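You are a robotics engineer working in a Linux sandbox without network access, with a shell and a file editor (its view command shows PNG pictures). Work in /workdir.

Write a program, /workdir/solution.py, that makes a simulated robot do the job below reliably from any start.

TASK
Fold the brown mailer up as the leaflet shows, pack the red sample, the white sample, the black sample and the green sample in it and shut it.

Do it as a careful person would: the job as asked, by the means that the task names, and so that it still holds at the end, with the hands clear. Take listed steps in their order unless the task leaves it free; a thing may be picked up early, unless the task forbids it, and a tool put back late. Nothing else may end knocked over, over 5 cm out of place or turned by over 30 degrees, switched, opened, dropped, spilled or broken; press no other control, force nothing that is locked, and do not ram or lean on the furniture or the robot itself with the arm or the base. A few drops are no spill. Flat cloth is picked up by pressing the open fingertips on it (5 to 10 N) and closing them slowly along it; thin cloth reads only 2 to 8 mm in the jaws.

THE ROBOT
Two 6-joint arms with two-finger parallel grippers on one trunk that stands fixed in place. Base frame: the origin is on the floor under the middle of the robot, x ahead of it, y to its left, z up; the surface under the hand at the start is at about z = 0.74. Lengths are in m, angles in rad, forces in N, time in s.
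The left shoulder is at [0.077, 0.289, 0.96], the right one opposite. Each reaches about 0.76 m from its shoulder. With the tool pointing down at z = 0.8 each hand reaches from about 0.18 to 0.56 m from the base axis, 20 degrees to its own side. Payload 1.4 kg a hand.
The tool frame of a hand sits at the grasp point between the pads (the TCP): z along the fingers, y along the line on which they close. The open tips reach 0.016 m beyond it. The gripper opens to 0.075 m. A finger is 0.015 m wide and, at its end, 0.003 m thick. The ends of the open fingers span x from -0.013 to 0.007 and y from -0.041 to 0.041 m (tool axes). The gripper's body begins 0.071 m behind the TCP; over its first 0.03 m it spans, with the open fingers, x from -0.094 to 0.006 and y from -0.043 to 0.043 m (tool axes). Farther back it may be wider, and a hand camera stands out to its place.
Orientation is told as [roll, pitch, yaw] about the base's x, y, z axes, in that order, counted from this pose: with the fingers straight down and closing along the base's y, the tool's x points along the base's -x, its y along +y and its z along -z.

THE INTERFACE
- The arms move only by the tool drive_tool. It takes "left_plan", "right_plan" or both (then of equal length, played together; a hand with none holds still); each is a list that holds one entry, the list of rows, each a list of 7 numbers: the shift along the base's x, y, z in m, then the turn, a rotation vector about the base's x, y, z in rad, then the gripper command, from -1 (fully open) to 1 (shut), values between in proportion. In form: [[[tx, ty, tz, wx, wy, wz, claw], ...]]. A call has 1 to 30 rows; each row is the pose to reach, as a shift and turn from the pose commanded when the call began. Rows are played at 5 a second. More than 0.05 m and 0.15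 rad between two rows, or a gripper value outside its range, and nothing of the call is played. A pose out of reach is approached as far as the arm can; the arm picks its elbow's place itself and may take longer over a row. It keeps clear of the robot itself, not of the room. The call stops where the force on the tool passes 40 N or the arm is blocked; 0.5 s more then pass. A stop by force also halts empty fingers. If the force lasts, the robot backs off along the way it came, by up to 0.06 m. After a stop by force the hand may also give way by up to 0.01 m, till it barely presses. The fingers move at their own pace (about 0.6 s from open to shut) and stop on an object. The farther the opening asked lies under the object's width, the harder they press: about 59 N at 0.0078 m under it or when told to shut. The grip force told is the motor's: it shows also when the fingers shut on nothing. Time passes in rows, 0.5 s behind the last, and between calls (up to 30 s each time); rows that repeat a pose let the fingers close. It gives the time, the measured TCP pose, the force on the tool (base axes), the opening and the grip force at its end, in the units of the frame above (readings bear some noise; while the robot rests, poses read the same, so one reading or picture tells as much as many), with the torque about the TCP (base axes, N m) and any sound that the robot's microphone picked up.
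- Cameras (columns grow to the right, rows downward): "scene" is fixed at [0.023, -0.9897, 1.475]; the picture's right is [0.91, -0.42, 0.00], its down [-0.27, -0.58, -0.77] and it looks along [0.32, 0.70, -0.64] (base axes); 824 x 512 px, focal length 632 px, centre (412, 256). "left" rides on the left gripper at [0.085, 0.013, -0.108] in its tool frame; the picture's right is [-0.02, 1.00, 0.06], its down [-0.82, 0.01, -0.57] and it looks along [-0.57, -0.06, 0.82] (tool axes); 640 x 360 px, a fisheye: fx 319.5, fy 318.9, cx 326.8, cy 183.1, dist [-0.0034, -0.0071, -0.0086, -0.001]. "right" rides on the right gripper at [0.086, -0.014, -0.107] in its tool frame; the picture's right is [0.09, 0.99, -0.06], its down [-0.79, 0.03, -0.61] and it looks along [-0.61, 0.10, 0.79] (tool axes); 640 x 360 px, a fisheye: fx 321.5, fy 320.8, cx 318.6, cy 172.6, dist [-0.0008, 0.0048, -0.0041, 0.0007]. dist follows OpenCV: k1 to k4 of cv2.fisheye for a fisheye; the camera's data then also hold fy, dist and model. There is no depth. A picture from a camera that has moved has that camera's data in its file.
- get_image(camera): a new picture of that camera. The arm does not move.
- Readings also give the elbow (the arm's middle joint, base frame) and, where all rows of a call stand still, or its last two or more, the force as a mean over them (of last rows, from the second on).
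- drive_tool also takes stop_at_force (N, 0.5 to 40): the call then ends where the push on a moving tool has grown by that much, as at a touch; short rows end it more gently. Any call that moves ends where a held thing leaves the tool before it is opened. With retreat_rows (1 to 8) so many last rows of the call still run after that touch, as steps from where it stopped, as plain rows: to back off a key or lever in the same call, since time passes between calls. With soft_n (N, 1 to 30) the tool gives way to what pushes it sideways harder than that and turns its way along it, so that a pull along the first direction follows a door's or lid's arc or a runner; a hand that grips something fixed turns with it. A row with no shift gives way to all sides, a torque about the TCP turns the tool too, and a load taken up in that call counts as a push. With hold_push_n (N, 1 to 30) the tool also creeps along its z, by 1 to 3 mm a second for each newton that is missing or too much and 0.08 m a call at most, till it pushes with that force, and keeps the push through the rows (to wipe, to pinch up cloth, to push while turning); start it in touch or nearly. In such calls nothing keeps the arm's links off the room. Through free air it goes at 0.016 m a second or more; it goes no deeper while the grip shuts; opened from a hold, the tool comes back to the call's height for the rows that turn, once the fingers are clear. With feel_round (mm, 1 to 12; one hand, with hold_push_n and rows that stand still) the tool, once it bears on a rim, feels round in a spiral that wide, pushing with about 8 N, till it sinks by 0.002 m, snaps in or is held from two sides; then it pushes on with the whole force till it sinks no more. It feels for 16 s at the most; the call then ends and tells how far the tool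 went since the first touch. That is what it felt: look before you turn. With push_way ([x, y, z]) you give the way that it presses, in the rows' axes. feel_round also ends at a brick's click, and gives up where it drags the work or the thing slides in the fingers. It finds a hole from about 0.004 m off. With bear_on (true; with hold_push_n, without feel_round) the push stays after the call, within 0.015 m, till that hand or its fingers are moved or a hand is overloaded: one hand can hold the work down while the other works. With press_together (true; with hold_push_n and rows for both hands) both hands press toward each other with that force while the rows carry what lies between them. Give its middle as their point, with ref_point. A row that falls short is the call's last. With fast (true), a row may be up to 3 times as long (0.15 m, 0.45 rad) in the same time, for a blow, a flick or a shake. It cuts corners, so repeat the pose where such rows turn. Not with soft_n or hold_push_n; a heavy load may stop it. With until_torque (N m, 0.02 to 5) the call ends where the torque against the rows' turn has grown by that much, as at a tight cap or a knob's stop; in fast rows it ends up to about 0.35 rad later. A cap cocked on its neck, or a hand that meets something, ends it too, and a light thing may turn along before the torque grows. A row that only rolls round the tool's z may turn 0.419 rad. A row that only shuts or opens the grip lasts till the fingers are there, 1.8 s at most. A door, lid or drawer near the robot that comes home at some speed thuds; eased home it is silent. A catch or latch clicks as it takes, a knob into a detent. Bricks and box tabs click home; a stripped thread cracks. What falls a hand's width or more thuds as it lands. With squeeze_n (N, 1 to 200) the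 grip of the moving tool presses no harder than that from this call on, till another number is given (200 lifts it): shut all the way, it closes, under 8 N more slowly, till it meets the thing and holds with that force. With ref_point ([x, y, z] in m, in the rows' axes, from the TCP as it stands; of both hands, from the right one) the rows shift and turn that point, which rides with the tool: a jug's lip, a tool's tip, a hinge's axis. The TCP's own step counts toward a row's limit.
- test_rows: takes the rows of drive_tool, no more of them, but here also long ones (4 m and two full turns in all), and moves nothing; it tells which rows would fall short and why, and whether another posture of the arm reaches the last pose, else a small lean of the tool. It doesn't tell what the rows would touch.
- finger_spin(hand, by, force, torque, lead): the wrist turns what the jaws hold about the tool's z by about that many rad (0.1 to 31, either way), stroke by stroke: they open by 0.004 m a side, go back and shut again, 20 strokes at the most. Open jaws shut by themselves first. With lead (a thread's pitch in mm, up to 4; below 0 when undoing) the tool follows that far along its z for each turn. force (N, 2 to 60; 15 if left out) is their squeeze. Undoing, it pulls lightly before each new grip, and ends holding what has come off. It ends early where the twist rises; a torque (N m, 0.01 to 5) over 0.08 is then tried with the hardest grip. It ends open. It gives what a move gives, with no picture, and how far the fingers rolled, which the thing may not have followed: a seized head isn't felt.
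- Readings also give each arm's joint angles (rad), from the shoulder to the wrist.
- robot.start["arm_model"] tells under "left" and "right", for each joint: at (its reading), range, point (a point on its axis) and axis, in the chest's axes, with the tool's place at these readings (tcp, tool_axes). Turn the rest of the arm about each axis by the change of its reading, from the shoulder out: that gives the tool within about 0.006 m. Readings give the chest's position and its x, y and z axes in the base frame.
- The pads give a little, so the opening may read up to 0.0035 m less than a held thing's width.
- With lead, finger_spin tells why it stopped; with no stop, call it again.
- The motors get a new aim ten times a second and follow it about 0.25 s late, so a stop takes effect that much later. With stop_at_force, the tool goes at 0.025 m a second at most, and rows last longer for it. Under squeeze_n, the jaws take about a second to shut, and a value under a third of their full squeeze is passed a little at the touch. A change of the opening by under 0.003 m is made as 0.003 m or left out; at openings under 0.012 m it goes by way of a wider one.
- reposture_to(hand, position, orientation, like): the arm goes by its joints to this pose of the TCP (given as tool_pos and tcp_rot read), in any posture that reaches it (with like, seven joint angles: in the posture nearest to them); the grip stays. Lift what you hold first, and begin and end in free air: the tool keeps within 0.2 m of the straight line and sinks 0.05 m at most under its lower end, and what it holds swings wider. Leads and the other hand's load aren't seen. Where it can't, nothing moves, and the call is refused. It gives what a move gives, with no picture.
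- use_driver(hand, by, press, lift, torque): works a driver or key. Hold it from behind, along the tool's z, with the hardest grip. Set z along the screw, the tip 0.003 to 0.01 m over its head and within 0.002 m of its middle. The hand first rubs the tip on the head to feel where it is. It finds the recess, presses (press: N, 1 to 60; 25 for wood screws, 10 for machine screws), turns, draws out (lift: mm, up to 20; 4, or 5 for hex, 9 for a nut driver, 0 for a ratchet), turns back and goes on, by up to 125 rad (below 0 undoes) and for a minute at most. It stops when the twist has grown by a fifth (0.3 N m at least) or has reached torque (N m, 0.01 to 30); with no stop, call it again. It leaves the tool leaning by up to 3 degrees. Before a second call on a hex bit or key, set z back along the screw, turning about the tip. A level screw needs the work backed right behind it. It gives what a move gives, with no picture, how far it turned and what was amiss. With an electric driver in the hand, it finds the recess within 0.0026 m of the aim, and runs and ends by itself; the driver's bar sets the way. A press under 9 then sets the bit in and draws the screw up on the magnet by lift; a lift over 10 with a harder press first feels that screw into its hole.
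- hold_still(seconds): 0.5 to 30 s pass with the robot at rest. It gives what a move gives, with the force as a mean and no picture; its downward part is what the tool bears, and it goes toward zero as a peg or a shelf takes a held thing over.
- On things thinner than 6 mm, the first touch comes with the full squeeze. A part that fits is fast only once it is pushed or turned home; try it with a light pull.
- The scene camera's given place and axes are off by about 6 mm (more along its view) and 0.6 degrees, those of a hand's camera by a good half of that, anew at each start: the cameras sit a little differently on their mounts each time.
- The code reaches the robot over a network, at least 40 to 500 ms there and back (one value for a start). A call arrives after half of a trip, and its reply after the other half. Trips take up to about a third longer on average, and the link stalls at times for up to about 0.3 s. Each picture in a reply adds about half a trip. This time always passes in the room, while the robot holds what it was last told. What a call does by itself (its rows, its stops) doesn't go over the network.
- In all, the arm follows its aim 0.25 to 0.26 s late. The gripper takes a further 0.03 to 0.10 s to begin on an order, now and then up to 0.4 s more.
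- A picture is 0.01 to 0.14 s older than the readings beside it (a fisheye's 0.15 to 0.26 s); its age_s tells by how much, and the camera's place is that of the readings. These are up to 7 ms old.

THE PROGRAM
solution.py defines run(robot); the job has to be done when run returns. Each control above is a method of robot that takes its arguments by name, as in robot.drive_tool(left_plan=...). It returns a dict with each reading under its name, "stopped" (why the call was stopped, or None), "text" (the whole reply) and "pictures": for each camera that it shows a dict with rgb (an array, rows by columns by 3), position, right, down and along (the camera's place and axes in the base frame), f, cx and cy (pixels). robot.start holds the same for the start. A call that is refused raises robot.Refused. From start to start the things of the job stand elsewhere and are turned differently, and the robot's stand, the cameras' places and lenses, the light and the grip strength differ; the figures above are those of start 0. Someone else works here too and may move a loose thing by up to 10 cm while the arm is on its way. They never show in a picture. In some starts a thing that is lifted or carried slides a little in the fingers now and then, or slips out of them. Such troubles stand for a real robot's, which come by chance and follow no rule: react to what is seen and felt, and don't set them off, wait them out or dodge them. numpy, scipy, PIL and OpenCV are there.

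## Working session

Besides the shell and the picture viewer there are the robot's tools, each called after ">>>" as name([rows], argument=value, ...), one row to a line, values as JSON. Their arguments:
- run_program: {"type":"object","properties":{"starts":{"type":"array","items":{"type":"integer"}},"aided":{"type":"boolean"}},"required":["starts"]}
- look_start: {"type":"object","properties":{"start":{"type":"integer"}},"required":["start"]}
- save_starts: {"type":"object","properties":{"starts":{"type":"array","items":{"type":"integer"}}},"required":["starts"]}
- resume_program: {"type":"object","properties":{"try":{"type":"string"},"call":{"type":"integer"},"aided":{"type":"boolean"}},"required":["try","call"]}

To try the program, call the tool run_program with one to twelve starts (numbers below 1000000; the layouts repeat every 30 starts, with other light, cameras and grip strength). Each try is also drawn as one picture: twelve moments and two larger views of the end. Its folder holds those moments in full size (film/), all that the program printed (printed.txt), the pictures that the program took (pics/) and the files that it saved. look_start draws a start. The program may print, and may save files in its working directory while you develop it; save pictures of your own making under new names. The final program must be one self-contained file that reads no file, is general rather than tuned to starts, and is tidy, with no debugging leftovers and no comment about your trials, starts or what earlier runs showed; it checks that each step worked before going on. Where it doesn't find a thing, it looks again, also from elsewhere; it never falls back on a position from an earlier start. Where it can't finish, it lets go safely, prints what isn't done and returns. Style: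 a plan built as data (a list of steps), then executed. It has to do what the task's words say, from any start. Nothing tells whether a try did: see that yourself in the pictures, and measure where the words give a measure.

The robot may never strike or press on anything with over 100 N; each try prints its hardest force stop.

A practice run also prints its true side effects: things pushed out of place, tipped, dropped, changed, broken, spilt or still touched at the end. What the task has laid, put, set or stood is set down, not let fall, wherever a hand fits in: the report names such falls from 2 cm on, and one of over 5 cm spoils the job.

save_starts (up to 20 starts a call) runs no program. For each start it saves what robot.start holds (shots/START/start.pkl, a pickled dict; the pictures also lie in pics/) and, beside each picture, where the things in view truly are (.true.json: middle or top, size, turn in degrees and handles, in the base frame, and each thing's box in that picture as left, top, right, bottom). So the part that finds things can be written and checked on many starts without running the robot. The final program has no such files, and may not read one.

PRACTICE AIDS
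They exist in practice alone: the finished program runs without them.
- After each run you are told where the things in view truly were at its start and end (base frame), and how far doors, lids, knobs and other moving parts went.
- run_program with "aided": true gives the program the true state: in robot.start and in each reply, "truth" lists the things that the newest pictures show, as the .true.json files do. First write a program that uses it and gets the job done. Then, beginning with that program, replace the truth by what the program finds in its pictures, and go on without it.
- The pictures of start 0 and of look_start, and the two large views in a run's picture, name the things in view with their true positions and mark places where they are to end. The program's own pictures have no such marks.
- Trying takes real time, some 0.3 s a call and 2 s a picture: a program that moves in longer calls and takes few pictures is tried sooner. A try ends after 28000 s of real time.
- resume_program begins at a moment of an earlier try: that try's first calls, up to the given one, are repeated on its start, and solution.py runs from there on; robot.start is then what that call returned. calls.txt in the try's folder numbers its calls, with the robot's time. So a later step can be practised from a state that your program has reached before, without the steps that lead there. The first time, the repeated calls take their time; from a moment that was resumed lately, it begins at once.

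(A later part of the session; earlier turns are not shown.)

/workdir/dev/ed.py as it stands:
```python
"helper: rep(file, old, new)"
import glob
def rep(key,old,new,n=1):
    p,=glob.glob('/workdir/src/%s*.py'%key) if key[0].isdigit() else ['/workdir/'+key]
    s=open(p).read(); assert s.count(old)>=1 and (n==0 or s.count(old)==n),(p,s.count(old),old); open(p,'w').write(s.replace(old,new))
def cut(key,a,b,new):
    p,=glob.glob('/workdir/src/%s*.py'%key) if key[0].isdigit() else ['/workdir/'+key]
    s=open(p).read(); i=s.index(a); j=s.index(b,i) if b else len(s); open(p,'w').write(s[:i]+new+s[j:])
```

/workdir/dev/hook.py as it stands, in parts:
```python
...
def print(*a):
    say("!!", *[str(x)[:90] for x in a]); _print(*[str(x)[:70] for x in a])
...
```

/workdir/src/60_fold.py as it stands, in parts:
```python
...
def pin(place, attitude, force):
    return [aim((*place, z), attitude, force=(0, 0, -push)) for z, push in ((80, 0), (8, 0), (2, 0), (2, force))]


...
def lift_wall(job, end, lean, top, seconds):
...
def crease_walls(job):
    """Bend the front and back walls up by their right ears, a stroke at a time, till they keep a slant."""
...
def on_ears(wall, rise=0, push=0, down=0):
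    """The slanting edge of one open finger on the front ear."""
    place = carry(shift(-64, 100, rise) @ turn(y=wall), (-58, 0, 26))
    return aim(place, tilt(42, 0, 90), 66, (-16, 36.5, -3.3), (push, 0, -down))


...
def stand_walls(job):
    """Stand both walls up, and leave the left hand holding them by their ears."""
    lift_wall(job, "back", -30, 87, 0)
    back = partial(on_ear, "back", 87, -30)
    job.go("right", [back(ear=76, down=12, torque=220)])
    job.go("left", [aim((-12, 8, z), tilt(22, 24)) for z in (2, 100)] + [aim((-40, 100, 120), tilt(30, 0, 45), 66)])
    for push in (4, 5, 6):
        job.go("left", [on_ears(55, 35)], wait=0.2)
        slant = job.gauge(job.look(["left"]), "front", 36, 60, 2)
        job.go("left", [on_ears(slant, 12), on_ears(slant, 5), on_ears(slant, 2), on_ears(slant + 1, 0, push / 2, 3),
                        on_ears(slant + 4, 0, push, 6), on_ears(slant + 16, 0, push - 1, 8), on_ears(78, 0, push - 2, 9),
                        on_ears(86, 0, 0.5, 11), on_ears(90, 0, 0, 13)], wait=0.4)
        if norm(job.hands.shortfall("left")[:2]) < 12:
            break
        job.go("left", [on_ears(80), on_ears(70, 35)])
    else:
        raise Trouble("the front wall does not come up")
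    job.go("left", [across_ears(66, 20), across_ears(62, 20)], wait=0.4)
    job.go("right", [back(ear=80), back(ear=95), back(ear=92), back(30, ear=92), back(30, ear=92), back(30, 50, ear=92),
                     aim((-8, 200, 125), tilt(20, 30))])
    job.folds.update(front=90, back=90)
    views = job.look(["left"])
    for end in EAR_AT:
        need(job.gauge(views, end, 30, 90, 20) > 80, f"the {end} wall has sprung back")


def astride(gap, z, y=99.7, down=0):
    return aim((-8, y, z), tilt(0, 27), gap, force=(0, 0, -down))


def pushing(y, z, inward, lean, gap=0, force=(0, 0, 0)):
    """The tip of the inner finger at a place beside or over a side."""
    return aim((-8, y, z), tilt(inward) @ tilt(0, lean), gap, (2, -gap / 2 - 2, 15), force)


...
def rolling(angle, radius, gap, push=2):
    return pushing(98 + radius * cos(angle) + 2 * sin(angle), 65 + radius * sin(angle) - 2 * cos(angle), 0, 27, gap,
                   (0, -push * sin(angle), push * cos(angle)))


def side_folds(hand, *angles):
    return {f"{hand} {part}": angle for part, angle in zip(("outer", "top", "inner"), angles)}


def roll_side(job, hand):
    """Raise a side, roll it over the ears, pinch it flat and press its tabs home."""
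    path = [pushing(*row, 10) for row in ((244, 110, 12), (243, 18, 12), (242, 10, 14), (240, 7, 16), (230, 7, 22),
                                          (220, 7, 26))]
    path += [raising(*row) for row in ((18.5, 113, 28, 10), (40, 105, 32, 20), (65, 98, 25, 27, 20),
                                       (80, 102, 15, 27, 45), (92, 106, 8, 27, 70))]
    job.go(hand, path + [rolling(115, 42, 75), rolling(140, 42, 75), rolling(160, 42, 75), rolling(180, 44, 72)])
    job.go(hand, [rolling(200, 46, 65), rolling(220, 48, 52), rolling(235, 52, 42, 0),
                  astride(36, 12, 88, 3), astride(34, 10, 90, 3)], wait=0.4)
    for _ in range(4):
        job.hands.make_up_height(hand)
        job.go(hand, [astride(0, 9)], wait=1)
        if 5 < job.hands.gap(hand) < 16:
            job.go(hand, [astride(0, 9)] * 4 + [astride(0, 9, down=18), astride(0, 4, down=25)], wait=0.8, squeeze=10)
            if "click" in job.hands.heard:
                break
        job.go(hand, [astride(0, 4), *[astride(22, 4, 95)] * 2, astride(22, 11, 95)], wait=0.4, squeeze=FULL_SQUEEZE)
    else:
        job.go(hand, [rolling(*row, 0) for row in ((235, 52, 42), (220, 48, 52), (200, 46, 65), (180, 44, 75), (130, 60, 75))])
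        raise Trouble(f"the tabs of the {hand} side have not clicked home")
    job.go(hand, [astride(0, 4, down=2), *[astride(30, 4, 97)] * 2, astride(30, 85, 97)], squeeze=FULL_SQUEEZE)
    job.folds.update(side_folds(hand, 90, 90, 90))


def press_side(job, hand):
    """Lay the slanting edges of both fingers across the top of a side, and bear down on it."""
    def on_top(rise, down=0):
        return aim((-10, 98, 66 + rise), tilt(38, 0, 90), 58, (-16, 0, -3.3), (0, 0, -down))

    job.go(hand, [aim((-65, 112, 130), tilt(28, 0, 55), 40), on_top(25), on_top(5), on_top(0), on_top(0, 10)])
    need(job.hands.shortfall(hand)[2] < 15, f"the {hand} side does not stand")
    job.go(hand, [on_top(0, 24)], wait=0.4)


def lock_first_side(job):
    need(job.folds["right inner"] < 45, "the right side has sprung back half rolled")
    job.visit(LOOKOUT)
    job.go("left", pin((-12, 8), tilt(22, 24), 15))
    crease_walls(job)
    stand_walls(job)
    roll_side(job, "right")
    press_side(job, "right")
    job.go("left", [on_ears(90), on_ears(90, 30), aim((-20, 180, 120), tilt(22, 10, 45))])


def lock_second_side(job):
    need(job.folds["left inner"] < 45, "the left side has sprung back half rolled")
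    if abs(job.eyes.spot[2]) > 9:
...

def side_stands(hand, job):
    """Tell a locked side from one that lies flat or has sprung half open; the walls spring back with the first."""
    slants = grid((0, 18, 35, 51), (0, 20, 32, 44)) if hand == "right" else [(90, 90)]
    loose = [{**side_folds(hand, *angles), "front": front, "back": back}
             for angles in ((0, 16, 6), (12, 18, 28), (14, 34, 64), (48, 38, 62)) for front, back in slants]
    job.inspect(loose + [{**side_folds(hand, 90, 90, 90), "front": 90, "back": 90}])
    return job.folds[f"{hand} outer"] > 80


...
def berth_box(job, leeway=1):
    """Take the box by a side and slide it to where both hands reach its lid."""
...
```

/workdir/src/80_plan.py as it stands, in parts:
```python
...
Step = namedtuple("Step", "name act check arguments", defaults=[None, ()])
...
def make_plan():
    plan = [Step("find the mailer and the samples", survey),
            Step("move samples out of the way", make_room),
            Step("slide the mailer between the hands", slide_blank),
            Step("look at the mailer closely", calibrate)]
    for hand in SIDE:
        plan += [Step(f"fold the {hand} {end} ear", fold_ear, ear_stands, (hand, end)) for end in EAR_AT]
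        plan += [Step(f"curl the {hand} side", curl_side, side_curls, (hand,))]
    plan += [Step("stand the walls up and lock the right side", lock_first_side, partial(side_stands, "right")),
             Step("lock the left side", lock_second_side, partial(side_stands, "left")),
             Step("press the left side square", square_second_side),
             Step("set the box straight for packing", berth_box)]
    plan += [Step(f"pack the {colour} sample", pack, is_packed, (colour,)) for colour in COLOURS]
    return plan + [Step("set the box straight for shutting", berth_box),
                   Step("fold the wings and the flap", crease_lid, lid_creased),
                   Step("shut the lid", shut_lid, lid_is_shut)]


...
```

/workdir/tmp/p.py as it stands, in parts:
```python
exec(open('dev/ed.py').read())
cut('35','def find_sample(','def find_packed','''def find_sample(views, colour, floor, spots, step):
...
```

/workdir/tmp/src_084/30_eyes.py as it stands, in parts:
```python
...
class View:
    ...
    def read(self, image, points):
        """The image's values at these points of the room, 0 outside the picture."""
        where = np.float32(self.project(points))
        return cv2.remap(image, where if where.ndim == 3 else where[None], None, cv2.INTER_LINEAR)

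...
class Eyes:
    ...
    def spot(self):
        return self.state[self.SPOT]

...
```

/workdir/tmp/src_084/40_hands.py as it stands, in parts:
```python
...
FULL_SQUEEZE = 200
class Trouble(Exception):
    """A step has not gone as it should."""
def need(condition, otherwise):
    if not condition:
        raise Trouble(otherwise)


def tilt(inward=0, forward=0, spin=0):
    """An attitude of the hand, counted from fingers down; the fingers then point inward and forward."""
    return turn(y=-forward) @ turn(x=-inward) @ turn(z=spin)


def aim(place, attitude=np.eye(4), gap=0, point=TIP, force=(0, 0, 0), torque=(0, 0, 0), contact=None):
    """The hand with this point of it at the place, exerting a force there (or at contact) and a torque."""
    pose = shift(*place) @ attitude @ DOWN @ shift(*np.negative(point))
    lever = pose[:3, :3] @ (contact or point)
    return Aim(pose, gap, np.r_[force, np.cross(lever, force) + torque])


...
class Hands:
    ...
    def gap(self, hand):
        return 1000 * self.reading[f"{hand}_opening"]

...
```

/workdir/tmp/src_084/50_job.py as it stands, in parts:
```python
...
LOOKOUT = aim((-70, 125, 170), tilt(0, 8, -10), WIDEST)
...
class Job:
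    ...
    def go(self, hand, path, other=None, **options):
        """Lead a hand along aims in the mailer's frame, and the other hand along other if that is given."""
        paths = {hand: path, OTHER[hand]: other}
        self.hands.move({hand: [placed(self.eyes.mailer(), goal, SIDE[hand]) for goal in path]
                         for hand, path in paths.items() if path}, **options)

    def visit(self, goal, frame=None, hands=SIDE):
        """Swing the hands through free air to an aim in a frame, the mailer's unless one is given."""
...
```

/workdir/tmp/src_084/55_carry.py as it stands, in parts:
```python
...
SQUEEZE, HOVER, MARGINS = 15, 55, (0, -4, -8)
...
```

```bash
cd /workdir && cat src/50_job.py && cat runs/086*/printed.txt | head -40 && cat dev/build && sed -n 1,80p dev/dry2.py
```

```text
# ---------------------------------------------------------------- the job and what is known about it

CAMERAS = ("left", "right", "scene")
HOME = aim((260, 270, 930), gap=WIDEST)
LOOKOUT = aim((-70, 125, 170), tilt(0, 8, -10), WIDEST)
SURVEY = [aim(place, tilt(*attitude), WIDEST) for place, attitude in (
    ((250, 300, 970), (0, 0, 0)), ((260, 100, 970), (0, 0, 0)), ((400, 170, 950), (0, 0, 60)),
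    ((350, 150, 880), (40, 0, 85)), ((330, 100, 860), (25, 0, 0)), ((380, 200, 940), (0, 0, -80)))]
SEARCH = [HOME, aim((400, 260, 920), tilt(0, 10, 30), WIDEST), aim((330, 200, 930), tilt(0, 15, -40), WIDEST)]
CLOSE_UPS = [aim(place, tilt(*attitude), WIDEST) for place, attitude in (
    ((-20, 160, 70), (45, 5, 0)), ((20, 130, 110), (55, 0, 88)), ((-70, 130, 60), (0, 0, 0)),
    ((0, 130, 50), (-10, 27, 0)), ((-10, 170, 130), (25, 5, -75)))]
ANYWHERE = grid(np.arange(170, 760, 14), np.arange(-640, 641, 14), np.arange(0, 180, 45))
NEARBY = grid(range(-24, 25, 8), range(-24, 25, 8), range(-24, 25, 12))


class Job:
    def __init__(self, robot):
        self.eyes = Eyes()
        self.hands = Hands(robot, self.eyes)
        self.folds = dict.fromkeys(PANELS, 0)
        self.samples, self.packed, self.upturned = {}, {}, {}
        self.table = self.route = self.berth = None

    def go(self, hand, path, other=None, **options):
        """Lead a hand along aims in the mailer's frame, and the other hand along other if that is given."""
        paths = {hand: path, OTHER[hand]: other}
        self.hands.move({hand: [placed(self.eyes.mailer(), goal, SIDE[hand]) for goal in path]
                         for hand, path in paths.items() if path}, **options)

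    def visit(self, goal, frame=None, hands=SIDE):
        """Swing the hands through free air to an aim in a frame, the mailer's unless one is given."""
        frame = self.eyes.mailer() if frame is None else frame
        pressing = {hand: self.hands.aims[hand] for hand in hands if self.hands.aims[hand].wrench.any()}
        if pressing:
            self.hands.move({hand: [Aim(shift(z=rise) @ goal.pose, goal.gap, np.zeros(6)) for rise in (0, 5, 15, 60)]
                             for hand, goal in pressing.items()})
        self.hands.move({hand: self.hands.swing(hand, placed(frame, goal, SIDE[hand])) for hand in hands}, 220, 0.2)

    def look(self, cameras=CAMERAS):
        views = [self.hands.view(camera) for camera in cameras]
        self.eyes.develop(views)
        return views

    def locate(self, views, panels=PANELS):
        """Bring the mailer's place up to date by the outline of these panels."""
        before = self.eyes.spot
        share = self.eyes.fit(views, self.folds, panels)
        if share < 0.55:
            first = self.eyes.spot
            for view in views:
                view.slack = np.zeros(6)
            self.eyes.develop(views)
            around = before + grid(np.arange(-120, 121, 20), np.arange(-120, 121, 20), np.arange(-40, 41, 10))
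            self.eyes.state[Eyes.SPOT] = self.eyes.seek(views, self.folds, around, (10, 10, 5))[0]
            again = self.eyes.fit(views, self.folds, panels, (30, 20, 12, 8, 5, 3, 3))
            if again < max(share, 0.3):
                self.eyes.state[Eyes.SPOT] = first if share > 0.3 else before
            need(max(share, again) > 0.3, "the mailer was not seen")

    def inspect(self, shapes=({},)):
        """Look at the box from the lookout. Bring its place up to date, and its folds by the likeliest of the shapes."""
        self.visit(LOOKOUT)
        views = self.look()
        self.folds.update(self.eyes.likeliest(views, self.folds, shapes))
        self.locate(views, BODY)
        self.folds.update(self.eyes.likeliest(views, self.folds, shapes))
        return views

    def nearer_hand(self, spot):
        return "left" if spot[1] > self.berth[1] else "right"

    def gauge(self, views, name, low, high, step=4):
        """Bring the angle of a crease up to date."""
        self.folds.update(self.eyes.likeliest(views, self.folds, [{name: angle} for angle in range(low, high + 1, step)]))
        return self.folds[name]

    def spy(self, views, colour, spots=ANYWHERE, step=(6, 6, 18)):
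        """Note where a sample lies on the table, either way up, if the views show it near one of the spots."""
        self.samples.pop(colour, None)
        spot, match = find_sample(views, colour, self.eyes.table, spots, step)
        if match > (0.29 if colour == "white" else 0.15):
            self.samples[colour], self.upturned[colour] = spot, False
        elif self.table:
            views = [view.without(view.silhouette(self.eyes.mailer(), self.folds)) for view in views]
            free = np.minimum(self.table.room(spots), self.table.inset(spots))
            spot, match = find_upturned(views, self.eyes.table, spots[free >= min(free.max(), 10)], step)
            if match > 0.5:
                self.samples[colour], self.upturned[colour] = spot, True
        return colour in self.samples

    def spy_closely(self, hand, colour, spot):
        """As spy, with the camera of a hand that hovers over the spot, and in the light that is there."""
        views = self.look([hand])
        around = grid(range(-60, 61, 5), range(-60, 61, 5), [self.eyes.table])
        views[0].balance(palest(views, lay_out(spot, around)[0], 60))
        return self.spy(views, colour, spot + NEARBY, (4, 4, 8))

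    def holds_card(self, hand, name):
        need(0.7 < self.hands.gap(hand) < 6, f"the {name} is not in the fingers")

    def let_go(self):
        """Stop pressing, open, draw the fingers out and go home, as far as each of that can be done."""
        slack = {hand: Aim(self.hands.pose(hand), goal.gap, np.zeros(6)) for hand, goal in self.hands.aims.items()}
        loose = {hand: goal._replace(gap=max(goal.gap, min(self.hands.gap(hand) + 30, WIDEST)))
                 for hand, goal in slack.items()}
        with suppress(Trouble):
            self.hands.move({hand: [slack[hand]] + [loose[hand]] * 3 for hand in SIDE}, squeeze=FULL_SQUEEZE)
        for hand, goal in loose.items():
            poses = [goal.pose @ shift(z=-back) for back in (0, 20, 50, 80, 110)]
            poses = [goal.pose] + [pose for pose in poses if self.eyes.joints(hand, pose)[1] > 1]
            poses.append(shift(z=max(self.eyes.table + 130 - poses[-1][2, 3], 0)) @ poses[-1])
            with suppress(Trouble):
                self.hands.move({hand: [goal._replace(pose=pose) for pose in poses]}, 100)
        for hand in SIDE:
            with suppress(Trouble):
                self.visit(HOME, np.eye(4), [hand])


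# ---------------------------------------------------------------- finding things


def survey(job):
    """Find the flat blank and the samples, learn the arms' errors and map the table."""
    eyes, views = job.eyes, []
    for goal in SURVEY:
        job.visit(goal, np.eye(4))
        views += [job.hands.view(camera) for camera in (SIDE if views else CAMERAS)]
    eyes.fit_mounts(views)
    eyes.develop(views)
    places = np.arange(220, 620, 30), np.arange(-300, 301, 30)
    guesses = [eyes.seek(views, {}, grid(*places, np.arange(yaw, yaw + 60, 15)), (15, 15, 7))
               for yaw in range(-150, 180, 60)]
    for spot, _ in sorted(guesses, key=lambda guess: -guess[1]):
        eyes.state[Eyes.SPOT] = *spot[:2], wrap(spot[2])
        if eyes.fit(views, {}, spans=(40, 30, 20, 12, 8, 5, 3, 3), learn=True) > 0.6:
            break
    else:
        raise Trouble("the flat mailer was not seen")
    for colour in COLOURS:
        job.spy(views, colour)
    take_stock(job)
    job.table = Table(views, eyes.mailer(), list(job.samples.values()))


def take_stock(job):
    """Look all over the table, from one place after another, for the samples whose place is not known."""
    views = []
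    missing = [colour for colour in COLOURS if colour not in {**job.samples, **job.packed}]
    for goal in SEARCH:
        if missing:
            job.visit(goal, np.eye(4))
            views += job.look()
            missing = [colour for colour in missing if not job.spy(views, colour)]
    need(not missing, f"the {' and the '.join(missing)} sample cannot be seen")


#!/usr/bin/env python
"build [final] [last=N] [first=N] [from=RUNDIR:CALL] [extra.py ...]"
import sys,glob,pickle,zlib,base64,os
os.chdir('/workdir'); A=dict(a.split('=') for a in sys.argv[1:] if '=' in a)
s=''.join(open(f).read() for f in sorted(glob.glob('src/[0-9]*.py')))
if 'final' not in sys.argv:
    blob,first,n=None,0,0
    if 'from' in A:
        d,n=A['from'].split(':'); n=int(n); d,=glob.glob('runs/%s*'%d) if '_' not in d else ['runs/'+d]; first,b=pickle.load(open(d+'/states.pkl','rb'))[n]; blob=base64.b64encode(zlib.compress(b)).decode(); print('resume',d,n,'step',first)
    s+='\n_BLOB,_FIRST,_LAST,_N0=%r,%d,%s,%d\n'%(blob,int(A.get('first',first)),int(A['last'])+1 if 'last' in A else None,n)+open('dev/hook.py').read()+''.join(open(a).read() for a in sys.argv[1:] if a.endswith('.py'))
compile(s,'solution.py','exec'); open('solution.py','w').write(s)
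"dry run of the skills on an ideal robot: dry2.py x,y,yaw ... [steps=a-b]"
exec(open('/workdir/dev/load.py').read())
sys.path.insert(0,'/workdir/dev'); import shape,inspect
@lru_cache(None)
def hc(g):
    A=shape.hand(g); X=[shape.cloud(V/1000,.008)*1000 for V in A.values()]; return np.vstack(X),sum([[k]*len(x) for k,x in zip(A,X)],[])
def pts(h,pose,g):
    X,n=hc(round(float(g)/5)*5); X=[carry(pose,X)]; n=list(n); P=links(h,joints_for(h,pose)[0]); o=[p[:3,3]/1000 for p in P]; a4=P[4][:3,0]; a3=P[3][:3,1]
    for k,a,b,r in (('j5',o[4]-a4*.03,o[4]-a4*.092,.031),('j4',o[3]-a3*.035,o[3]+a3*.035,.031),('fore',o[2],o[3],.035)):
        Y=np.vstack([shape.cyl(a,a+(b-a)*t,r,10) for t in np.linspace(.1,1,6)])*1000; X.append(Y); n+=[k]*len(Y)
    return np.vstack(X),n
W={}
def note(kind,v,info):
    f=[x for x in inspect.stack(0) if '/src/' in x.filename and x.filename.split('/')[-1][:2] not in('40','50')]; k=(kind,'<'.join('%s:%d'%(x.function[:12],x.lineno) for x in f[:2]))
    if k not in W or v<W[k][0]: W[k]=(round(v),info)
class Fake:
    Refused=ZeroDivisionError
    def __init__(s): s.s={h:[placed(np.eye(4),HOME,SIDE[h]).pose,75] for h in SIDE}; s.t=0; s.n=0; s.start=s.out()
    def out(s):
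        from scipy.spatial.transform import Rotation as Rot
        o=dict(text='',stopped=None,time_s=s.t)
        for h,(P,g) in s.s.items(): o.update({h+'_tool_pos':P[:3,3]/1000,h+'_tcp_rot':Rot.from_matrix((P@DOWN)[:3,:3]).as_euler('xyz'),h+'_opening':g/1000,h+'_ft_force':[0,0,0],h+'_joint angles':[]})
        return o
    def reposture_to(s,**k): pass
    def drive_tool(s,**k):
        s0=dict(s.s); P={h:k[h+'_plan'][0] for h in s.s if h+'_plan' in k}; s.n+=1; near=(999,)
        for i in range(len(list(P.values())[0])):
            for h in P:
                r=np.array(P[h][i]); Q=turn(*np.degrees(r[3:6]))@s0[h][0]; Q[:3,3]=s0[h][0][:3,3]+1000*r[:3]; assert strides(s.s[h][0],Q,50,8.59)<=1; s.s[h]=[Q,(1-r[6])*37.5]
                X,n=hc(round(float(s.s[h][1])/5)*5); X=carry(Q,X); x=np.maximum(X[:,0]-175,X[:,2]-850); near=min(near,(x.min(),h,n[x.argmin()]))
            s.t+=.2
        if near[0]<6: note('BODY',near[0],near[1:])
        s.t+=.8; return s.out()
PTS={k:np.vstack([EDGES[k][0].mean(0)+(EDGES[k][0]-EDGES[k][0].mean(0))*t for t in np.linspace(0,1,14)]) for k in PANELS}
play0=Hands.play
def play(self,rows):
    lid=(99,); PP=panel_poses({**j.folds,'back':max(j.folds['back'],0)+1*(j.folds['back']>80)}); K=[k for k in PP if k in('lid','flap') or 'wing' in k]; cp=[carry(self.eyes.mailer()@PP[k],PTS[k]) for k in K]; cn=sum([[k]*len(c) for k,c in zip(K,cp)],[]); LT=cKDTree(np.vstack(cp))
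    worst=(99,);low=(99,);lim=(99,)
    for i,row in list(enumerate(rows))[::-1]:
        A={**self.aims,**row}; C={h:pts(h,a.pose,a.gap) for h,a in A.items()}; (X,na),(Y,nb)=C.values(); d,jx=cKDTree(Y).query(X,distance_upper_bound=30); a=d.argmin()
        if d[a]<worst[0]: worst=(d[a],i,na[a],nb[jx[a]])
        for h in row:
            X,n=C[h]; z=np.where([x[:2] in('f0','f1','f2') for x in n],9999,X[:,2]); a=z.argmin(); low=min(low,(z[a]-self.eyes.table,i,h,n[a]))
            dd,jj=LT.query(X,distance_upper_bound=40); a=dd.argmin()
            if dd[a]<lid[0]: lid=(dd[a],'%d/%d'%(i,len(rows)),h,n[a],cn[jj[a]])
            q,sp=joints_for(h,row[h].pose); q2=q+joint_torques(h,q,row[h].wrench)/JOINT_STIFFNESS; lim=min(lim,(min(sp,*(q2-JOINT_RANGE[0]),*(JOINT_RANGE[1]-q2)),i,h,str(np.int32(q2))))
    if 'wide' in sys.argv:
        for h in rows[0]:
            X=np.vstack([carry(inv(self.eyes.mailer()),pts(h,r[h].pose,r[h].gap)[0]) for r in rows[::-2]]); X=X[X[:,2]<255]
            if len(X):
                p=X[abs(X[:,1]).argmax()]
                if abs(p[1])>325: note('WIDE',-abs(p[1]),(h,np.int32(p)))
    if worst[0]<22: note('ARMS',worst[0],worst[1:])
    if lid[0]<25 and j.folds['back']>80: note('LID',lid[0],lid[1:])
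    if low[0]<10: note('TABLE',low[0],low[1:])
    if lim[0]<3: note('LIMIT',lim[0],lim[1:])
    return play0(self,rows)
Job.spy_closely=lambda s,h,c,spot:s.samples.__setitem__(c,spot.copy()) or True; Hands.play=play; Hands.shortfall=lambda *a:np.zeros(3); Job.look=lambda *a,**k:[]; Job.locate=lambda *a,**k:None; Eyes.likeliest=lambda *a:{}; Hands.gap=lambda *a:8; Hands.heard=property(lambda s:'click',lambda s,v:None); Job.spy=lambda s,v,c,spots:s.samples.__setitem__(c,spots.mean(0)) or True; Job.gauge=lambda s,v,name,*a,**k:s.folds[name]; need=lambda *a:None; peek=lambda *a:None; mark=lambda *a:None
class Free:
    room=lambda s,p:np.full(p.shape[:-1],300.); inset=room
A=dict(a.split('=') for a in sys.argv[1:] if '=' in a); a,b=map(int,A.get('steps','3-99').split('-'))
for spot in [x for x in sys.argv[1:] if ',' in x]:
    W.clear(); f=Fake(); j=Job(f); j.eyes.state[-4:]=*map(float,spot.split(',')),742; j.eyes.fit=lambda *a,**k:1; j.table=Free(); j.route=[j.eyes.spot]; j.berth=j.eyes.spot
    j.samples={c:np.array(s,float) for c,s in zip(COLOURS,((300,400,0),(410,-377,-148),(270,-330,177),(507,345,-67)))}
    j.upturned=dict.fromkeys(COLOURS,False)
    if a>3: j.visit(LOOKOUT)
    if a>9: j.folds.update({k:88 for k in PANELS if 'ear' in k})
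    if a>16: j.folds["flap"]=44
    for st in make_plan()[a:b+1]:
        st.act(j,*st.arguments)
        if st.act is pack: k=len(j.packed); j.packed[st.arguments[0]]=in_room(j.eyes.spot,*SLOTS[[0,1,3,2][k]][:2],90); j.samples.pop(st.arguments[0],0); j.visit(LOOKOUT)
        elif st.check: st.check(j,*st.arguments)
    print('==',spot,'%.0fs %d calls'%(f.t,f.n))
    for k,v in W.items(): print(' ',*k,v[0],*v[1])
```

```bash
cd /workdir && grep -n "heard\|make_up_height\|astride\|press_side" src/*.py | grep -v "^src/60" ; cp -r src tmp/src_085; cat > tmp/e1.py <<'EOF'
exec(open('dev/ed.py').read())
cut('60','def astride(','def pushing(','''def astride(gap, z, y=99.7, down=0):
    """The fingers on both faces of a side. They slant, so that the palm meets its top as they near the floor."""
    return aim((22, y, z), tilt(0, 44), gap, force=(0, 0, -down), contact=(6, 0, -50))


''')
cut('60','    job.go(hand, [rolling(200, 46, 65)','def side_stands(','''    job.go(hand, [rolling(200, 46, 65), rolling(220, 48, 52), rolling(235, 52, 42, 0),
                  astride(36, 16, 88, 2), astride(34, 10, 90, 5)], wait=0.4)
    job.hands.heard = ""
    for press in (13, 16, 18, 18):
        job.go(hand, [astride(0, 11, down=2)], wait=1)
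        if 5 < job.hands.gap(hand) < 16:
            job.go(hand, [astride(0, 11, down=2)] * 4 + [astride(0, 7, down=6), astride(0, 7, down=press)], wait=0.8,
                   squeeze=7)
            if "click" in job.hands.heard:
                break
        job.go(hand, [astride(0, 9), *[astride(22, 9, 95)] * 2, astride(22, 9, 95, 5)], wait=0.4, squeeze=FULL_SQUEEZE)
    else:
        job.go(hand, [rolling(*row, 0) for row in ((235, 52, 42), (220, 48, 52), (200, 46, 65), (180, 44, 75), (130, 60, 75))])
        raise Trouble(f"the tabs of the {hand} side have not clicked home")
    job.folds.update(side_folds(hand, 90, 90, 90))
    leave_side(job, hand)


def leave_side(job, hand):
    job.go(hand, [astride(0, 8, down=2), *[astride(30, 8, 97)] * 2, astride(30, 85, 97)], squeeze=FULL_SQUEEZE)


def lock_first_side(job):
    need(job.folds["right inner"] < 45, "the right side has sprung back half rolled")
    job.visit(LOOKOUT)
    job.go("left", pin((-12, 8), tilt(22, 24), 15))
    crease_walls(job)
    stand_walls(job)
    roll_side(job, "right")
    job.go("left", [on_ears(90), on_ears(90, 30), aim((-20, 180, 120), tilt(22, 10, 45))])


def lock_second_side(job):
    need(job.folds["left inner"] < 45, "the left side has sprung back half rolled")
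    if abs(job.eyes.spot[2]) > 9:
        berth_box(job, 2)
    job.go("right", [astride(36, 90), astride(36, 20), astride(36, 12), astride(0, 12)], wait=0.8, squeeze=SQUEEZE)
    job.go("right", [astride(0, 7, down=6), astride(0, 7, down=13)])
    job.hands.squeeze = FULL_SQUEEZE
    roll_side(job, "left")
    leave_side(job, "right")


''')
rep('60','lift_wall(job, "back", -30, 87, 0)','lift_wall(job, "back", -38, 87, 0)')
rep('60','partial(on_ear, "back", 87, -30)','partial(on_ear, "back", 87, -38)')
rep('80','''             Step("press the left side square", square_second_side),\n''','')
EOF
python tmp/e1.py; python dev/dry2.py 378,-30,-5 378,72,5 405,-30,5 405,72,-5 390,20,0 steps=10-12 | cut -c1-150
```

```text
src/40_hands.py:50:        self.heard, self.squeeze = "", FULL_SQUEEZE
src/40_hands.py:95:        self.heard, self.squeeze = "", squeeze or self.squeeze
src/40_hands.py:106:    def make_up_height(self, hand):
src/40_hands.py:141:            self.heard += "".join(re.findall(r"heard:.*", text))
== 378,-30,-5 134s 44 calls
  BODY stand_walls:137<lock_first_s:216 4 right cam
  LID roll_side:188<lock_first_s:217 13 20/24 right f5+1 flap
  LID roll_side:189<lock_first_s:217 14 0/9 right f5-1 right wing
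  LID roll_side:193<lock_first_s:217 17 6/7 right f5-1 right wing
  LID roll_side:195<lock_first_s:217 17 3/11 right f5-1 right wing
  LID leave_side:208<roll_side:204 16 7/8 right f5+1 flap
  LID lock_first_s:218 9 0/13 left f5-1 left wing
  LID side_stands:237 16 0/7 left f5-1 flap
  LID lock_second_:225 16 4/15 right f5+1 flap
  LID lock_second_:226 17 2/3 right f5-1 right wing
  LID roll_side:188<lock_second_:228 13 23/27 left f5-1 flap
  LID roll_side:189<lock_second_:228 14 0/9 left f5+1 left wing
  LID roll_side:193<lock_second_:228 17 6/7 left f5+1 left wing
  LID roll_side:195<lock_second_:228 17 3/11 left f5+1 left wing
  LID leave_side:208<lock_second_:229 16 7/8 right f5+1 flap
== 378,72,5 135s 44 calls
  LIMIT lift_wall:103<crease_walls:116 -3 3 right [31 81 13 83 -1 25]
  LIMIT lift_wall:103<stand_walls:135 -11 3 right [30 81 13 89 -4 24]
  LIMIT lift_wall:105<stand_walls:135 2 0 right [31 74 29 75 -2 23]
  LID roll_side:188<lock_first_s:217 13 20/24 right f5+1 flap
  LID roll_side:189<lock_first_s:217 14 0/9 right f5-1 right wing
  LID roll_side:193<lock_first_s:217 17 6/7 right f5-1 right wing
  LID roll_side:195<lock_first_s:217 17 3/11 right f5-1 right wing
  LID leave_side:208<roll_side:204 16 7/8 right f5+1 flap
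  LID lock_first_s:218 9 0/13 left f5-1 left wing
  LID side_stands:237 15 1/9 left f5-1 flap
  LID lock_second_:225 16 4/15 right f5+1 flap
  LID lock_second_:226 17 2/3 right f5-1 right wing
  LID roll_side:188<lock_second_:228 13 23/27 left f5-1 flap
  LID roll_side:189<lock_second_:228 14 0/9 left f5+1 left wing
  LID roll_side:193<lock_second_:228 17 6/7 left f5+1 left wing
  LID roll_side:195<lock_second_:228 17 3/11 left f5+1 left wing
  LID leave_side:208<lock_second_:229 16 7/8 right f5+1 flap
== 405,-30,5 135s 44 calls
  LIMIT lift_wall:103<stand_walls:135 -3 3 right [19 81 13 90 -3 13]
  LIMIT stand_walls:140<lock_first_s:216 -4 6 left [ -20   21  132    4   37 -122]
  LIMIT stand_walls:142<lock_first_s:216 -5 0 left [ -20   25  135   -1   37 -122]
  LIMIT stand_walls:150<lock_first_s:216 -1 0 left [ -17   38  126    8   26 -117]
  LID roll_side:188<lock_first_s:217 13 20/24 right f5+1 flap
  LID roll_side:189<lock_first_s:217 14 0/9 right f5-1 right wing
  LID roll_side:193<lock_first_s:217 17 6/7 right f5-1 right wing
  LID roll_side:195<lock_first_s:217 17 3/11 right f5-1 right wing
  LID leave_side:208<roll_side:204 16 7/8 right f5+1 flap
  LID lock_first_s:218 9 0/13 left f5-1 left wing
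  LIMIT lock_first_s:218 -1 3 left [ -17   34  124    2   38 -118]
  LID side_stands:237 14 1/11 right f5+1 flap
  LID lock_second_:225 16 4/15 right f5+1 flap
  LID lock_second_:226 17 2/3 right f5-1 right wing
  LID roll_side:188<lock_second_:228 13 23/27 left f5-1 flap
  LID roll_side:189<lock_second_:228 14 0/9 left f5+1 left wing
  LID roll_side:193<lock_second_:228 17 6/7 left f5+1 left wing
  LID roll_side:195<lock_second_:228 17 3/11 left f5+1 left wing
  LID leave_side:208<lock_second_:229 16 7/8 right f5+1 flap
== 405,72,-5 135s 44 calls
  LIMIT lift_wall:103<crease_walls:116 -1 3 right [28 81 13 83 -1 32]
  LIMIT lift_wall:103<stand_walls:135 -9 3 right [28 81 13 89 -4 31]
  LID roll_side:188<lock_first_s:217 13 20/24 right f5+1 flap
  LID roll_side:189<lock_first_s:217 14 0/9 right f5-1 right wing
  LID roll_side:193<lock_first_s:217 17 6/7 right f5-1 right wing
  LID roll_side:195<lock_first_s:217 17 3/11 right f5-1 right wing
  LID leave_side:208<roll_side:204 16 7/8 right f5+1 flap
  LID lock_first_s:218 9 0/13 left f5-1 left wing
  LID side_stands:237 14 1/9 left f5-1 flap
  LID lock_second_:225 16 4/15 right f5+1 flap
  LID lock_second_:226 17 2/3 right f5-1 right wing
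  LID roll_side:188<lock_second_:228 13 23/27 left f5-1 flap
  LID roll_side:189<lock_second_:228 14 0/9 left f5+1 left wing
  LID roll_side:193<lock_second_:228 17 6/7 left f5+1 left wing
  LID roll_side:195<lock_second_:228 17 3/11 left f5+1 left wing
  LID leave_side:208<lock_second_:229 16 7/8 right f5+1 flap
== 390,20,0 134s 44 calls
  LIMIT lift_wall:103<stand_walls:135 2 3 right [24 74 27 82 -4 23]
  LID roll_side:188<lock_first_s:217 13 20/24 right f5+1 flap
  LID roll_side:189<lock_first_s:217 14 0/9 right f5-1 right wing
  LID roll_side:193<lock_first_s:217 17 6/7 right f5-1 right wing
  LID roll_side:195<lock_first_s:217 17 3/11 right f5-1 right wing
  LID leave_side:208<roll_side:204 16 7/8 right f5+1 flap
  LID lock_first_s:218 9 0/13 left f5-1 left wing
  LID side_stands:237 16 0/7 left f5-1 flap
  LID lock_second_:225 16 4/15 right f5+1 flap
  LID lock_second_:226 17 2/3 right f5-1 right wing
  LID roll_side:188<lock_second_:228 13 23/27 left f5-1 flap
  LID roll_side:189<lock_second_:228 14 0/9 left f5+1 left wing
  LID roll_side:193<lock_second_:228 17 6/7 left f5+1 left wing
  LID roll_side:195<lock_second_:228 17 3/11 left f5+1 left wing
  LID leave_side:208<lock_second_:229 16 7/8 right f5+1 flap
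```

```bash
cd /workdir && cat tmp/w5.py; cat dev/tr | head -30; python - <<'EOF'
import pickle
for s in (43,45,46,44,83,36):
    d=pickle.load(open(f'/workdir/runs/085_start{s}/states.pkl','rb')); print(s,{k:v[0] for k,v in d.items()})
EOF
```

```text
import sys; A_=sys.argv[1:]; sys.argv=['x']
exec(open('/workdir/dev/dry2.py').read())
for d in sorted(sum([glob.glob('runs/%s*'%a) for a in A_],[])):
    L=getlog(d[5:]); o=d[5:].replace('start',''); TT={}
    for i,e in enumerate(L):
        TT.update({t['name']:t for t in e.get('truth',[])})
        if e.get('where')=='stand_walls' and 'left_tool_pos' in e and L[i-1]['call']=='get_image':
            y=eyes_at(e); M=TT['brown mailer']; M=shift(*np.multiply(M['centre'],1e3))@turn(z=M['yaw']+90)
            P=inv(M)@y.tool('right',jts(L[i-2])['right']); X,n=hc(0); X=carry(P,X); tr=cKDTree(X); best=(99,)
            for F in range(44,92,2):
                pp=panel_poses({'front':F,'right front ear':89})
                for k in ('front','right front ear'):
                    dd,jj=tr.query(carry(pp[k],PTS[k])); a=dd.argmin(); best=min(best,(round(dd[a]),F,k[-3:],n[jj[a]]))
            p=carry(inv(M)@y.tool('left',jts(e)['left']),TIP)
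            o+=' | R%s lean%.0f yaw%.0f %s -> L%s F%.0f'%(np.int32(carry(P,TIP)),atan(P[0,2],-P[2,2]),atan(P[1,2],P[0,2]),' '.join(map(str,best)),np.int32(p),TT['brown mailer front wall']['now']); break
    print(o)
#!/usr/bin/env python
"tr RUN a b [w]: tips in mailer frame (w: world), forces, gaps per call; truth changes"
exec(open('/workdir/dev/load.py').read())
L=getlog(sys.argv[1]); a,b=map(int,sys.argv[2:4]); AB={"front wall": "F", "back wall": "B", "lid": "LID", "tuck flap": "TK"}; seen={}
for h in SIDE:
    for k, v in (("lid wing", "W"), ("front ear", "fe"), ("back ear", "be"), ("outer wall", "O"), ("wall top", "T"), ("inner wall", "I")): AB[f"{h} {k}"] = h[0] + v
I=lambda v:','.join('%d'%round(x) for x in v)
for e in L:
    o=''
    if 'left_tool_pos' in e and 'state' in e:
        y=eyes_at(e); M=shift(z=-y.table) if 'w' in sys.argv[4:] else inv(y.mailer()); q=jts(e); o='\n%d %s'%(e['n'],e.get('where','')[:9])
        for h in SIDE:
            v=np.r_[carry(M@y.tool(h,q[h]),TIP),e[h+'_opening']*1000,e[h+'_ft_force']]
            if abs(v-seen.get(h,0)).max()>2.5 and 'q' not in sys.argv[4:]: o+=' %s %s g%.0f'%(h[0].upper(),I(v[:3]),v[3])+(' F'+I(v[4:]) if abs(v[4:]).max()>3.5 else ''); seen[h]=v
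        o+=' '+(e['stopped'] or '')[:70]+''.join(re.findall('heard.*',e['text']))+' |'
    for t in e.get('truth',[]):
        k=t['name'].replace('brown mailer ','')
        if k in AB and abs(t['now']-seen.get(k,0))>2.5: o+=' %s%d'%(AB[k],round(t['now'])); seen[k]=t['now']
        if k=='brown mailer' or 'sample' in k:
            v=np.r_[np.multiply(t['centre'],1000),wrap(t['yaw']+90*(k=='brown mailer')),t.get('tilt',0)]
            if abs(v-seen.get(k,0)).max()>1.5: o+=' %s(%s)'%('M' if k=='brown mailer' else k[:3],I(v)); seen[k]=v
    if a<=e['n']<=b: print(o,end='')
print()
43 {2: 0, 21: 2, 35: 3, 53: 4, 63: 5, 69: 6, 75: 7, 86: 8, 92: 9, 98: 10, 169: 11, 181: 12, 188: 13, 196: 14, 225: 15, 271: 16, 300: 17, 330: 18, 338: 19, 361: 20, 376: 21}
45 {2: 0, 21: 1, 32: 2, 46: 3, 64: 4, 74: 5, 80: 6, 86: 7, 97: 8, 103: 9, 109: 10, 264: 11}
46 {2: 0, 21: 1, 72: 2, 86: 3, 104: 4, 114: 5, 120: 6, 126: 7, 137: 8, 143: 9, 149: 10, 224: 11, 239: 12, 246: 13, 254: 14, 283: 15, 313: 16, 343: 17, 421: 19, 444: 20, 461: 21}
44 {2: 0, 21: 1, 63: 2, 84: 3, 102: 4, 112: 5, 118: 6, 124: 7, 135: 8, 141: 9, 147: 10, 190: 11, 208: 12, 215: 13, 223: 14, 252: 15, 281: 16, 311: 17, 341: 18, 349: 19, 407: 20}
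83 {2: 0, 25: 1, 36: 2, 57: 3, 75: 4, 93: 5, 121: 6, 127: 7, 138: 8, 144: 9, 150: 10, 193: 11, 237: 12}
36 {2: 0, 21: 1, 43: 2, 57: 3, 75: 4, 85: 5, 91: 6, 97: 7, 108: 8, 114: 9, 120: 10, 203: 11}
```

```bash
cd /workdir && dev/tr 085_start43 114 132; dev/tr 085_start45 126 142; dev/tr 085_start46 166 182; dev/tr 085_start36 137 152
```

```text
114 lift_wall R 59,-109,35 g2  | rbe76 B50
115 crease_wa L -17,10,1 g0 F-1,2,18 R 78,-104,63 g30  | rbe87 B20
116 lift_wall R 89,-101,39 g2  |
117 lift_wall R 37,-111,29 g2  | M(401,-5,736,-2,0) rbe75 B73
118 crease_wa R 75,-102,72 g30  | rbe87 B32
119 lift_wall R 77,-103,43 g2  |
120 lift_wall R 30,-111,27 g2 F0,-1,4  | rbe75 B87
121 stand_wal R 25,-109,21 g2 F1,1,9  |
122 stand_wal L -40,102,120 g66 F-4,0,0  |
123 stand_wal L -40,75,94 g66  |
125 stand_wal L -34,71,59 g67 F-4,1,18  | lfe98 F59
126 stand_wal L -23,73,98 g66  | lfe90
127 stand_wal L -42,72,95 g66  |
129 stand_wal L -32,70,59 g67 F-6,1,17  | M(403,-5,736,-2,0) lfe96
130 stand_wal L -25,73,99 g66 R 25,-110,22 g2 F-2,0,11  | lfe90
131 stand_wal L -42,74,97 g66  |

126 crease_wa R 82,-103,66 g30  | rbe87 B19
127 lift_wall L -19,10,0 g0 F0,0,16 R 89,-99,40 g2  |
128 lift_wall R 40,-109,35 g2  | rbe76 B73
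129 crease_wa R 75,-101,72 g30  | rbe87 B32
130 lift_wall R 79,-100,42 g2  |
131 lift_wall L -19,10,0 g0 F-1,1,19 R 33,-109,30 g2  | rbe76 B87
132 stand_wal R 29,-108,25 g2 F-1,0,10  |
133 stand_wal L -39,101,122 g66  |
134 stand_wal L -40,74,95 g66  |
136 stand_wal L -33,71,60 g67 F-4,0,18  | lfe101 F60
137 stand_wal L -26,71,97 g66 R 29,-108,25 g2 F-2,-2,15  | lfe90
138 stand_wal L -42,71,95 g66  |
140 stand_wal L -30,74,58 g67 F-5,1,18 R 29,-109,25 g2 F-1,0,12  | M(389,-2,750,-3,0)
141 stand_wal L -26,70,98 g66 R 29,-109,25 g2 F-3,-3,15  |
142 stand_wal L -41,71,94 g66  |

166 crease_wa R 83,-103,64 g30 F4,3,0  | M(399,71,747,6,0) rbe88 B14
167 lift_wall R 58,-110,32 g2  | M(400,68,747,6,0)
168 lift_wall L -20,6,2 g0 F-1,1,17 R 30,-117,15 g2  | M(397,65,747,4,0) rbe75 B64
169 crease_wa L -16,7,2 g0 F-1,0,16 R 73,-103,72 g30 F6,4,0  | M(401,68,747,6,0) rbe88 B26
170 lift_wall R 62,-109,44 g2  |
171 lift_wall R 29,-115,19 g2  | rbe77 B78
172 stand_wal R 27,-115,17 g2 F0,0,11  |
173 stand_wal L -38,101,121 g66  |
174 stand_wal L -40,75,95 g66  |
176 stand_wal L -44,69,59 g67 F-6,-1,16  | lfe104
177 stand_wal L -25,70,99 g66  | lfe90
178 stand_wal L -41,72,97 g66  |
180 stand_wal L -42,70,60 g67 F-6,-2,18 R 27,-115,17 g2 F2,-2,8  | lfe97
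181 stand_wal L -27,71,97 g66  | lfe90
182 stand_wal L -41,73,95 g66  |

137 crease_wa R 82,-101,65 g30 F4,2,0  | rbe87 B20
138 lift_wall R 91,-101,39 g2  |
139 lift_wall R 47,-107,41 g2 F1,0,4  | rbe75 B76
140 crease_wa R 75,-104,72 g30  | rbe87 B33
141 lift_wall R 79,-102,44 g2  |
142 lift_wall R 36,-108,34 g2  | rbe75 B89
143 stand_wal L -18,10,0 g0 F2,1,14 R 33,-108,31 g2 F-4,-2,16  |
144 stand_wal L -40,100,120 g66 R 34,-108,31 g2 F-3,-2,13  |
145 stand_wal L -39,75,94 g66  |
147 stand_wal L 0,72,58 g66 F-1,-1,14  | lfe97
148 stand_wal L -2,73,55 g64 F-1,-1,21  |
149 stand_wal R -8,-200,126 g0  | F92
151 roll_side R -7,-92,69 g73  | rT68 rI22 rO89 rfe90 rbe90
152 roll_side R -8,-88,12 g35  | rI55 rT98 lbe88
```

```bash
cd /workdir && cat src/57_slide.py; for d in runs/085* runs/084* runs/083*; do python - "$d" <<'EOF'
import sys,pickle
d=sys.argv[1]
try:
    S=pickle.load(open(d+'/states.pkl','rb')); k=[k for k,v in S.items() if v[0]==10][0]; x=pickle.loads(S[k][1]); print(d[5:], x[0]['berth'], x[1]['state'][-4:-1].round(), end=' | ')
except Exception as e: print(d,e)
EOF
done
```

```text
# ---------------------------------------------------------------- sliding the blank to where both hands reach it

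BEST_SPOT = np.array([390, 0, 0])
RIM = np.vstack([edge[0][::3] for edge in EDGES.values()])
WRISTS = grid((-20, 25, 70, 115), (-335, -290, -245, 245, 290, 335), [0])
FINGERS = np.vstack([grid(range(-135, 330, 15), range(-180, 181, 15), [0]), grid(range(-45, 20, 15), range(-315, 316, 15), [0]),
                     grid(range(-30, 50, 15), range(-255, 256, 15), [0])])
FRONT_EARS, EAR_ROOM = grid([-90], (-166, 166), [0]), 282
HUB = 70


def glide(start, end, shares):
    """Spots of the blank on its way between two spots, as it turns about its hub."""
    start, end = (in_room(spot, HUB, 0, 0) for spot in (start, end))
    return np.array([in_room(start + (end - start) * share, -HUB, 0, 0) for share in shares])


def spots_along(route):
    return np.vstack([glide(a, b, np.linspace(0, 1, 2 + int(norm((b - a) * (1, 1, 4)) / 15))) for a, b in zip(route, route[1:])])


def plan_route(job):
    """Choose where to fold the blank, the way to slide it there, and a berth for the box."""
    table, start = job.table, job.eyes.spot

    def pinch(spots, points, wanted):
        return np.maximum(wanted - table.room(lay_out(spots, points)), 0).max(1)

    spots = BEST_SPOT + grid(np.arange(-24, 25, 4), np.arange(-72, 73, 6), np.arange(-6, 7, 2))
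    overhang = np.maximum(18 - table.inset(lay_out(spots, FRONT_EARS)).min(1), 0)
    awkward = (((spots - BEST_SPOT) / (5, 12, 1.5)) ** 2).sum(1) + pinch(spots, WRISTS, 30)
    cramped = np.maximum(EAR_ROOM + 6 - lay_out(spots, FRONT_EARS)[..., 0].min(1), 0)
    job.berth = BEST_SPOT + np.clip(spots[awkward.argmin()] - BEST_SPOT, (-10, -24, -2), (2, 24, 2))
    crowded = 2 * pinch(spots, RIM, 22) + 10 * (table.room(lay_out(spots, RIM)) < 5).sum(1)
    end = spots[np.argmin(awkward + overhang + 30 * cramped + crowded)]
    routes = [[start, end]]
    for x, y in grid(np.arange(360, 500, 20), np.arange(-80, 161, 20)):
        routes.append([start, *(in_room((x, y, yaw), -HUB, 0, 0) for yaw in (start[2], end[2])), end])

    def cost(route):
        way = spots_along(route)
        return len(way) + 5 * len(route) + 3 * pinch(way, RIM, 30).max() + max(120 - lay_out(way, RIM)[..., 0].min(), 0)

    job.route = min(routes, key=cost)


def make_room(job):
    """Move aside each sample that the blank or the folding hands would meet."""
    take_stock(job)
    plan_route(job)
    swept = cKDTree(np.vstack([*lay_out(spots_along(job.route), np.vstack([RIM, card_points({}, 20)]))])[:, :2])
    worked = cKDTree(lay_out(job.route[-1], FINGERS)[0, :, :2])

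    def leeway(points):
        return np.minimum(swept.query(points[:, :2])[0] - 25, worked.query(points[:, :2])[0] - 20)

    in_the_way = [colour for colour, spot in job.samples.items() if leeway(sample_points(spot)[0]).min() < 0]
    in_the_way.sort(key=lambda colour: abs(job.samples[colour][1]))
    while in_the_way:
        colour = in_the_way.pop()
        spot = job.samples[colour]
        hand = job.nearer_hand(spot)
        places = grid(np.arange(250, 580, 15), SIDE[hand] * np.arange(150, 520, 15))
        free = np.min([leeway(places) - 35, job.table.inset(places) - 42, job.table.room(places) - 60], 0)
        apart = {name: norm(places - other[:2], axis=1) - 85 for name, other in job.samples.items() if name != colour}
        room = np.min([free, *apart.values()], 0)
        if any(job.nearer_hand(job.samples[name]) == hand for name in in_the_way):  # these will want a place too
            later = np.min([free, *(gap for name, gap in apart.items() if name not in in_the_way)], 0)
            room = np.minimum(room, np.minimum(later, norm(places[:, None] - places, axis=2) - 85).max(1))
        costs = norm(places - spot[:2], axis=1) / 2 + norm(places - (400, SIDE[hand] * 300), axis=1) - 3 * np.minimum(room, 25)
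        choices = [places[some][costs[some].argsort()[:60:3]] for some in ((room > least) for least in (0, -8, -16, -24))]
        move_sample(job, colour, *([np.r_[place, spot[2] + yaw] for place in best for yaw in (0, 40, -40, 80, -80)]
                                   for best in choices))


def drag(job, start, end):
    """Press both fingertips on the card and take it from one spot to the other."""
    flat = card_points(job.folds, 12)
    flat = flat[flat[:, 2] < 1]
    tree = cKDTree(flat)
    flat = flat[tree.query_ball_point(flat, 46, return_length=True) >= 43]
    tracks = lay_out(glide(start, end, np.linspace(0, 1, 7)), flat + (0, 0, job.eyes.table + CARD))
    downs, pulls, ups = {}, {}, {}
    for hand, side in SIDE.items():
        costs = norm((tracks[..., :2] - (380, side * 115)) * (1, 1.5), axis=-1) + 5 * np.maximum(50 - job.table.inset(tracks), 0)
        track = tracks[:, costs.max(0).argmin()]
        lean = tilt(side * 22, 8)
        downs[hand] = [aim(track[0] + (0, 0, z), lean, force=(0, 0, -push)) for z, push in ((60, 0), (8, 0), (2, 0), (0, 8))]
        pulls[hand] = [aim(b, lean, force=5 * (b - a) / (norm(b - a) + 0.1) - (0, 0, 8)) for a, b in zip(track, track[1:])]
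        ups[hand] = [aim(track[-1] + (0, 0, z), lean) for z in (0, 10, 70)]
    job.hands.move(downs)
    job.hands.move(pulls, 60, 0.2)
    job.hands.move(ups)


def slide_blank(job):
    while len(job.route) > 1:
        goal = job.route[1]
        for drags in range(12):
            start = job.eyes.spot
            off = in_room(goal, HUB, 0, 0) - in_room(start, HUB, 0, 0)
            leeway = 3 if len(job.route) > 2 else max(1, drags / 4)
            cramped = len(job.route) == 2 and lay_out(start, FRONT_EARS)[..., 0].min() < EAR_ROOM
            if all(abs(off) < leeway * np.array([6, 9, 3])) and not cramped:
                break
            end = glide(start, goal, [min(1, 130 / norm(off * (1, 1, 3.5)))])[0]
            drag(job, start, end)
            job.eyes.state[Eyes.SPOT] = end
            job.visit(SURVEY[1], np.eye(4))
            job.locate(job.look())
        else:
            raise Trouble("the blank does not follow the fingers")
        del job.route[0]


def calibrate(job):
    """Learn the arms' errors anew, in attitudes like those of the folding."""
    views = []
    for goal in CLOSE_UPS + [LOOKOUT]:
        job.visit(goal)
        views += job.look(SIDE)
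    need(job.eyes.fit(views, job.folds, learn=True) > 0.6, "the blank is not where it was")


085_start30 [386.   6.   0.] [386.   4.  -0.] | 085_start31 [390.   0.   0.] [390.  66.   4.] | 085_start36 [390.   0.   0.] [386.  -2.  -2.] | 085_start43 [392.   0.  -2.] [403.  -1.  -0.] | 085_start44 [380.   0.  -2.] [390.  41.  -5.] | 085_start45 [380.  -6.  -2.] [384.  -4.  -2.] | 085_start46 [386.   6.  -2.] [398.  73.   6.] | 085_start50 [390.   0.   0.] [392.  -3.  -0.] | 085_start55 [390.   0.   0.] [380.  54.   1.] | 085_start63 [390.   0.   0.] [393.   2.   2.] | 085_start64 [390.  -6.   0.] [384.  65.   2.] | 085_start83 [390.   0.   0.] [390.  19.  -1.] | 084_start33 [390.   0.   0.] [395.   0.   2.] | 084_start34 [386.   0.   0.] [379.  61.   1.] | 084_start35 [390.   0.   0.] [391.  -2.   0.] | 084_start37 [390.   0.   0.] [391.  -1.   0.] | 084_start48 [390.   0.   0.] [392.  -1.  -0.] | 084_start51 [390.   0.   0.] [389.  30.  -4.] | 084_start53 [390.   0.   0.] [390.  -2.   0.] | 084_start56 [390.   0.   0.] [392.   8.   1.] | 084_start58 [390.   0.   0.] [392.  60.   5.] | 084_start59 [386.  12.  -2.] [391.  12.  -4.] | 083_start4 [390.  -6.   0.] [382.  67.   3.] | 
```

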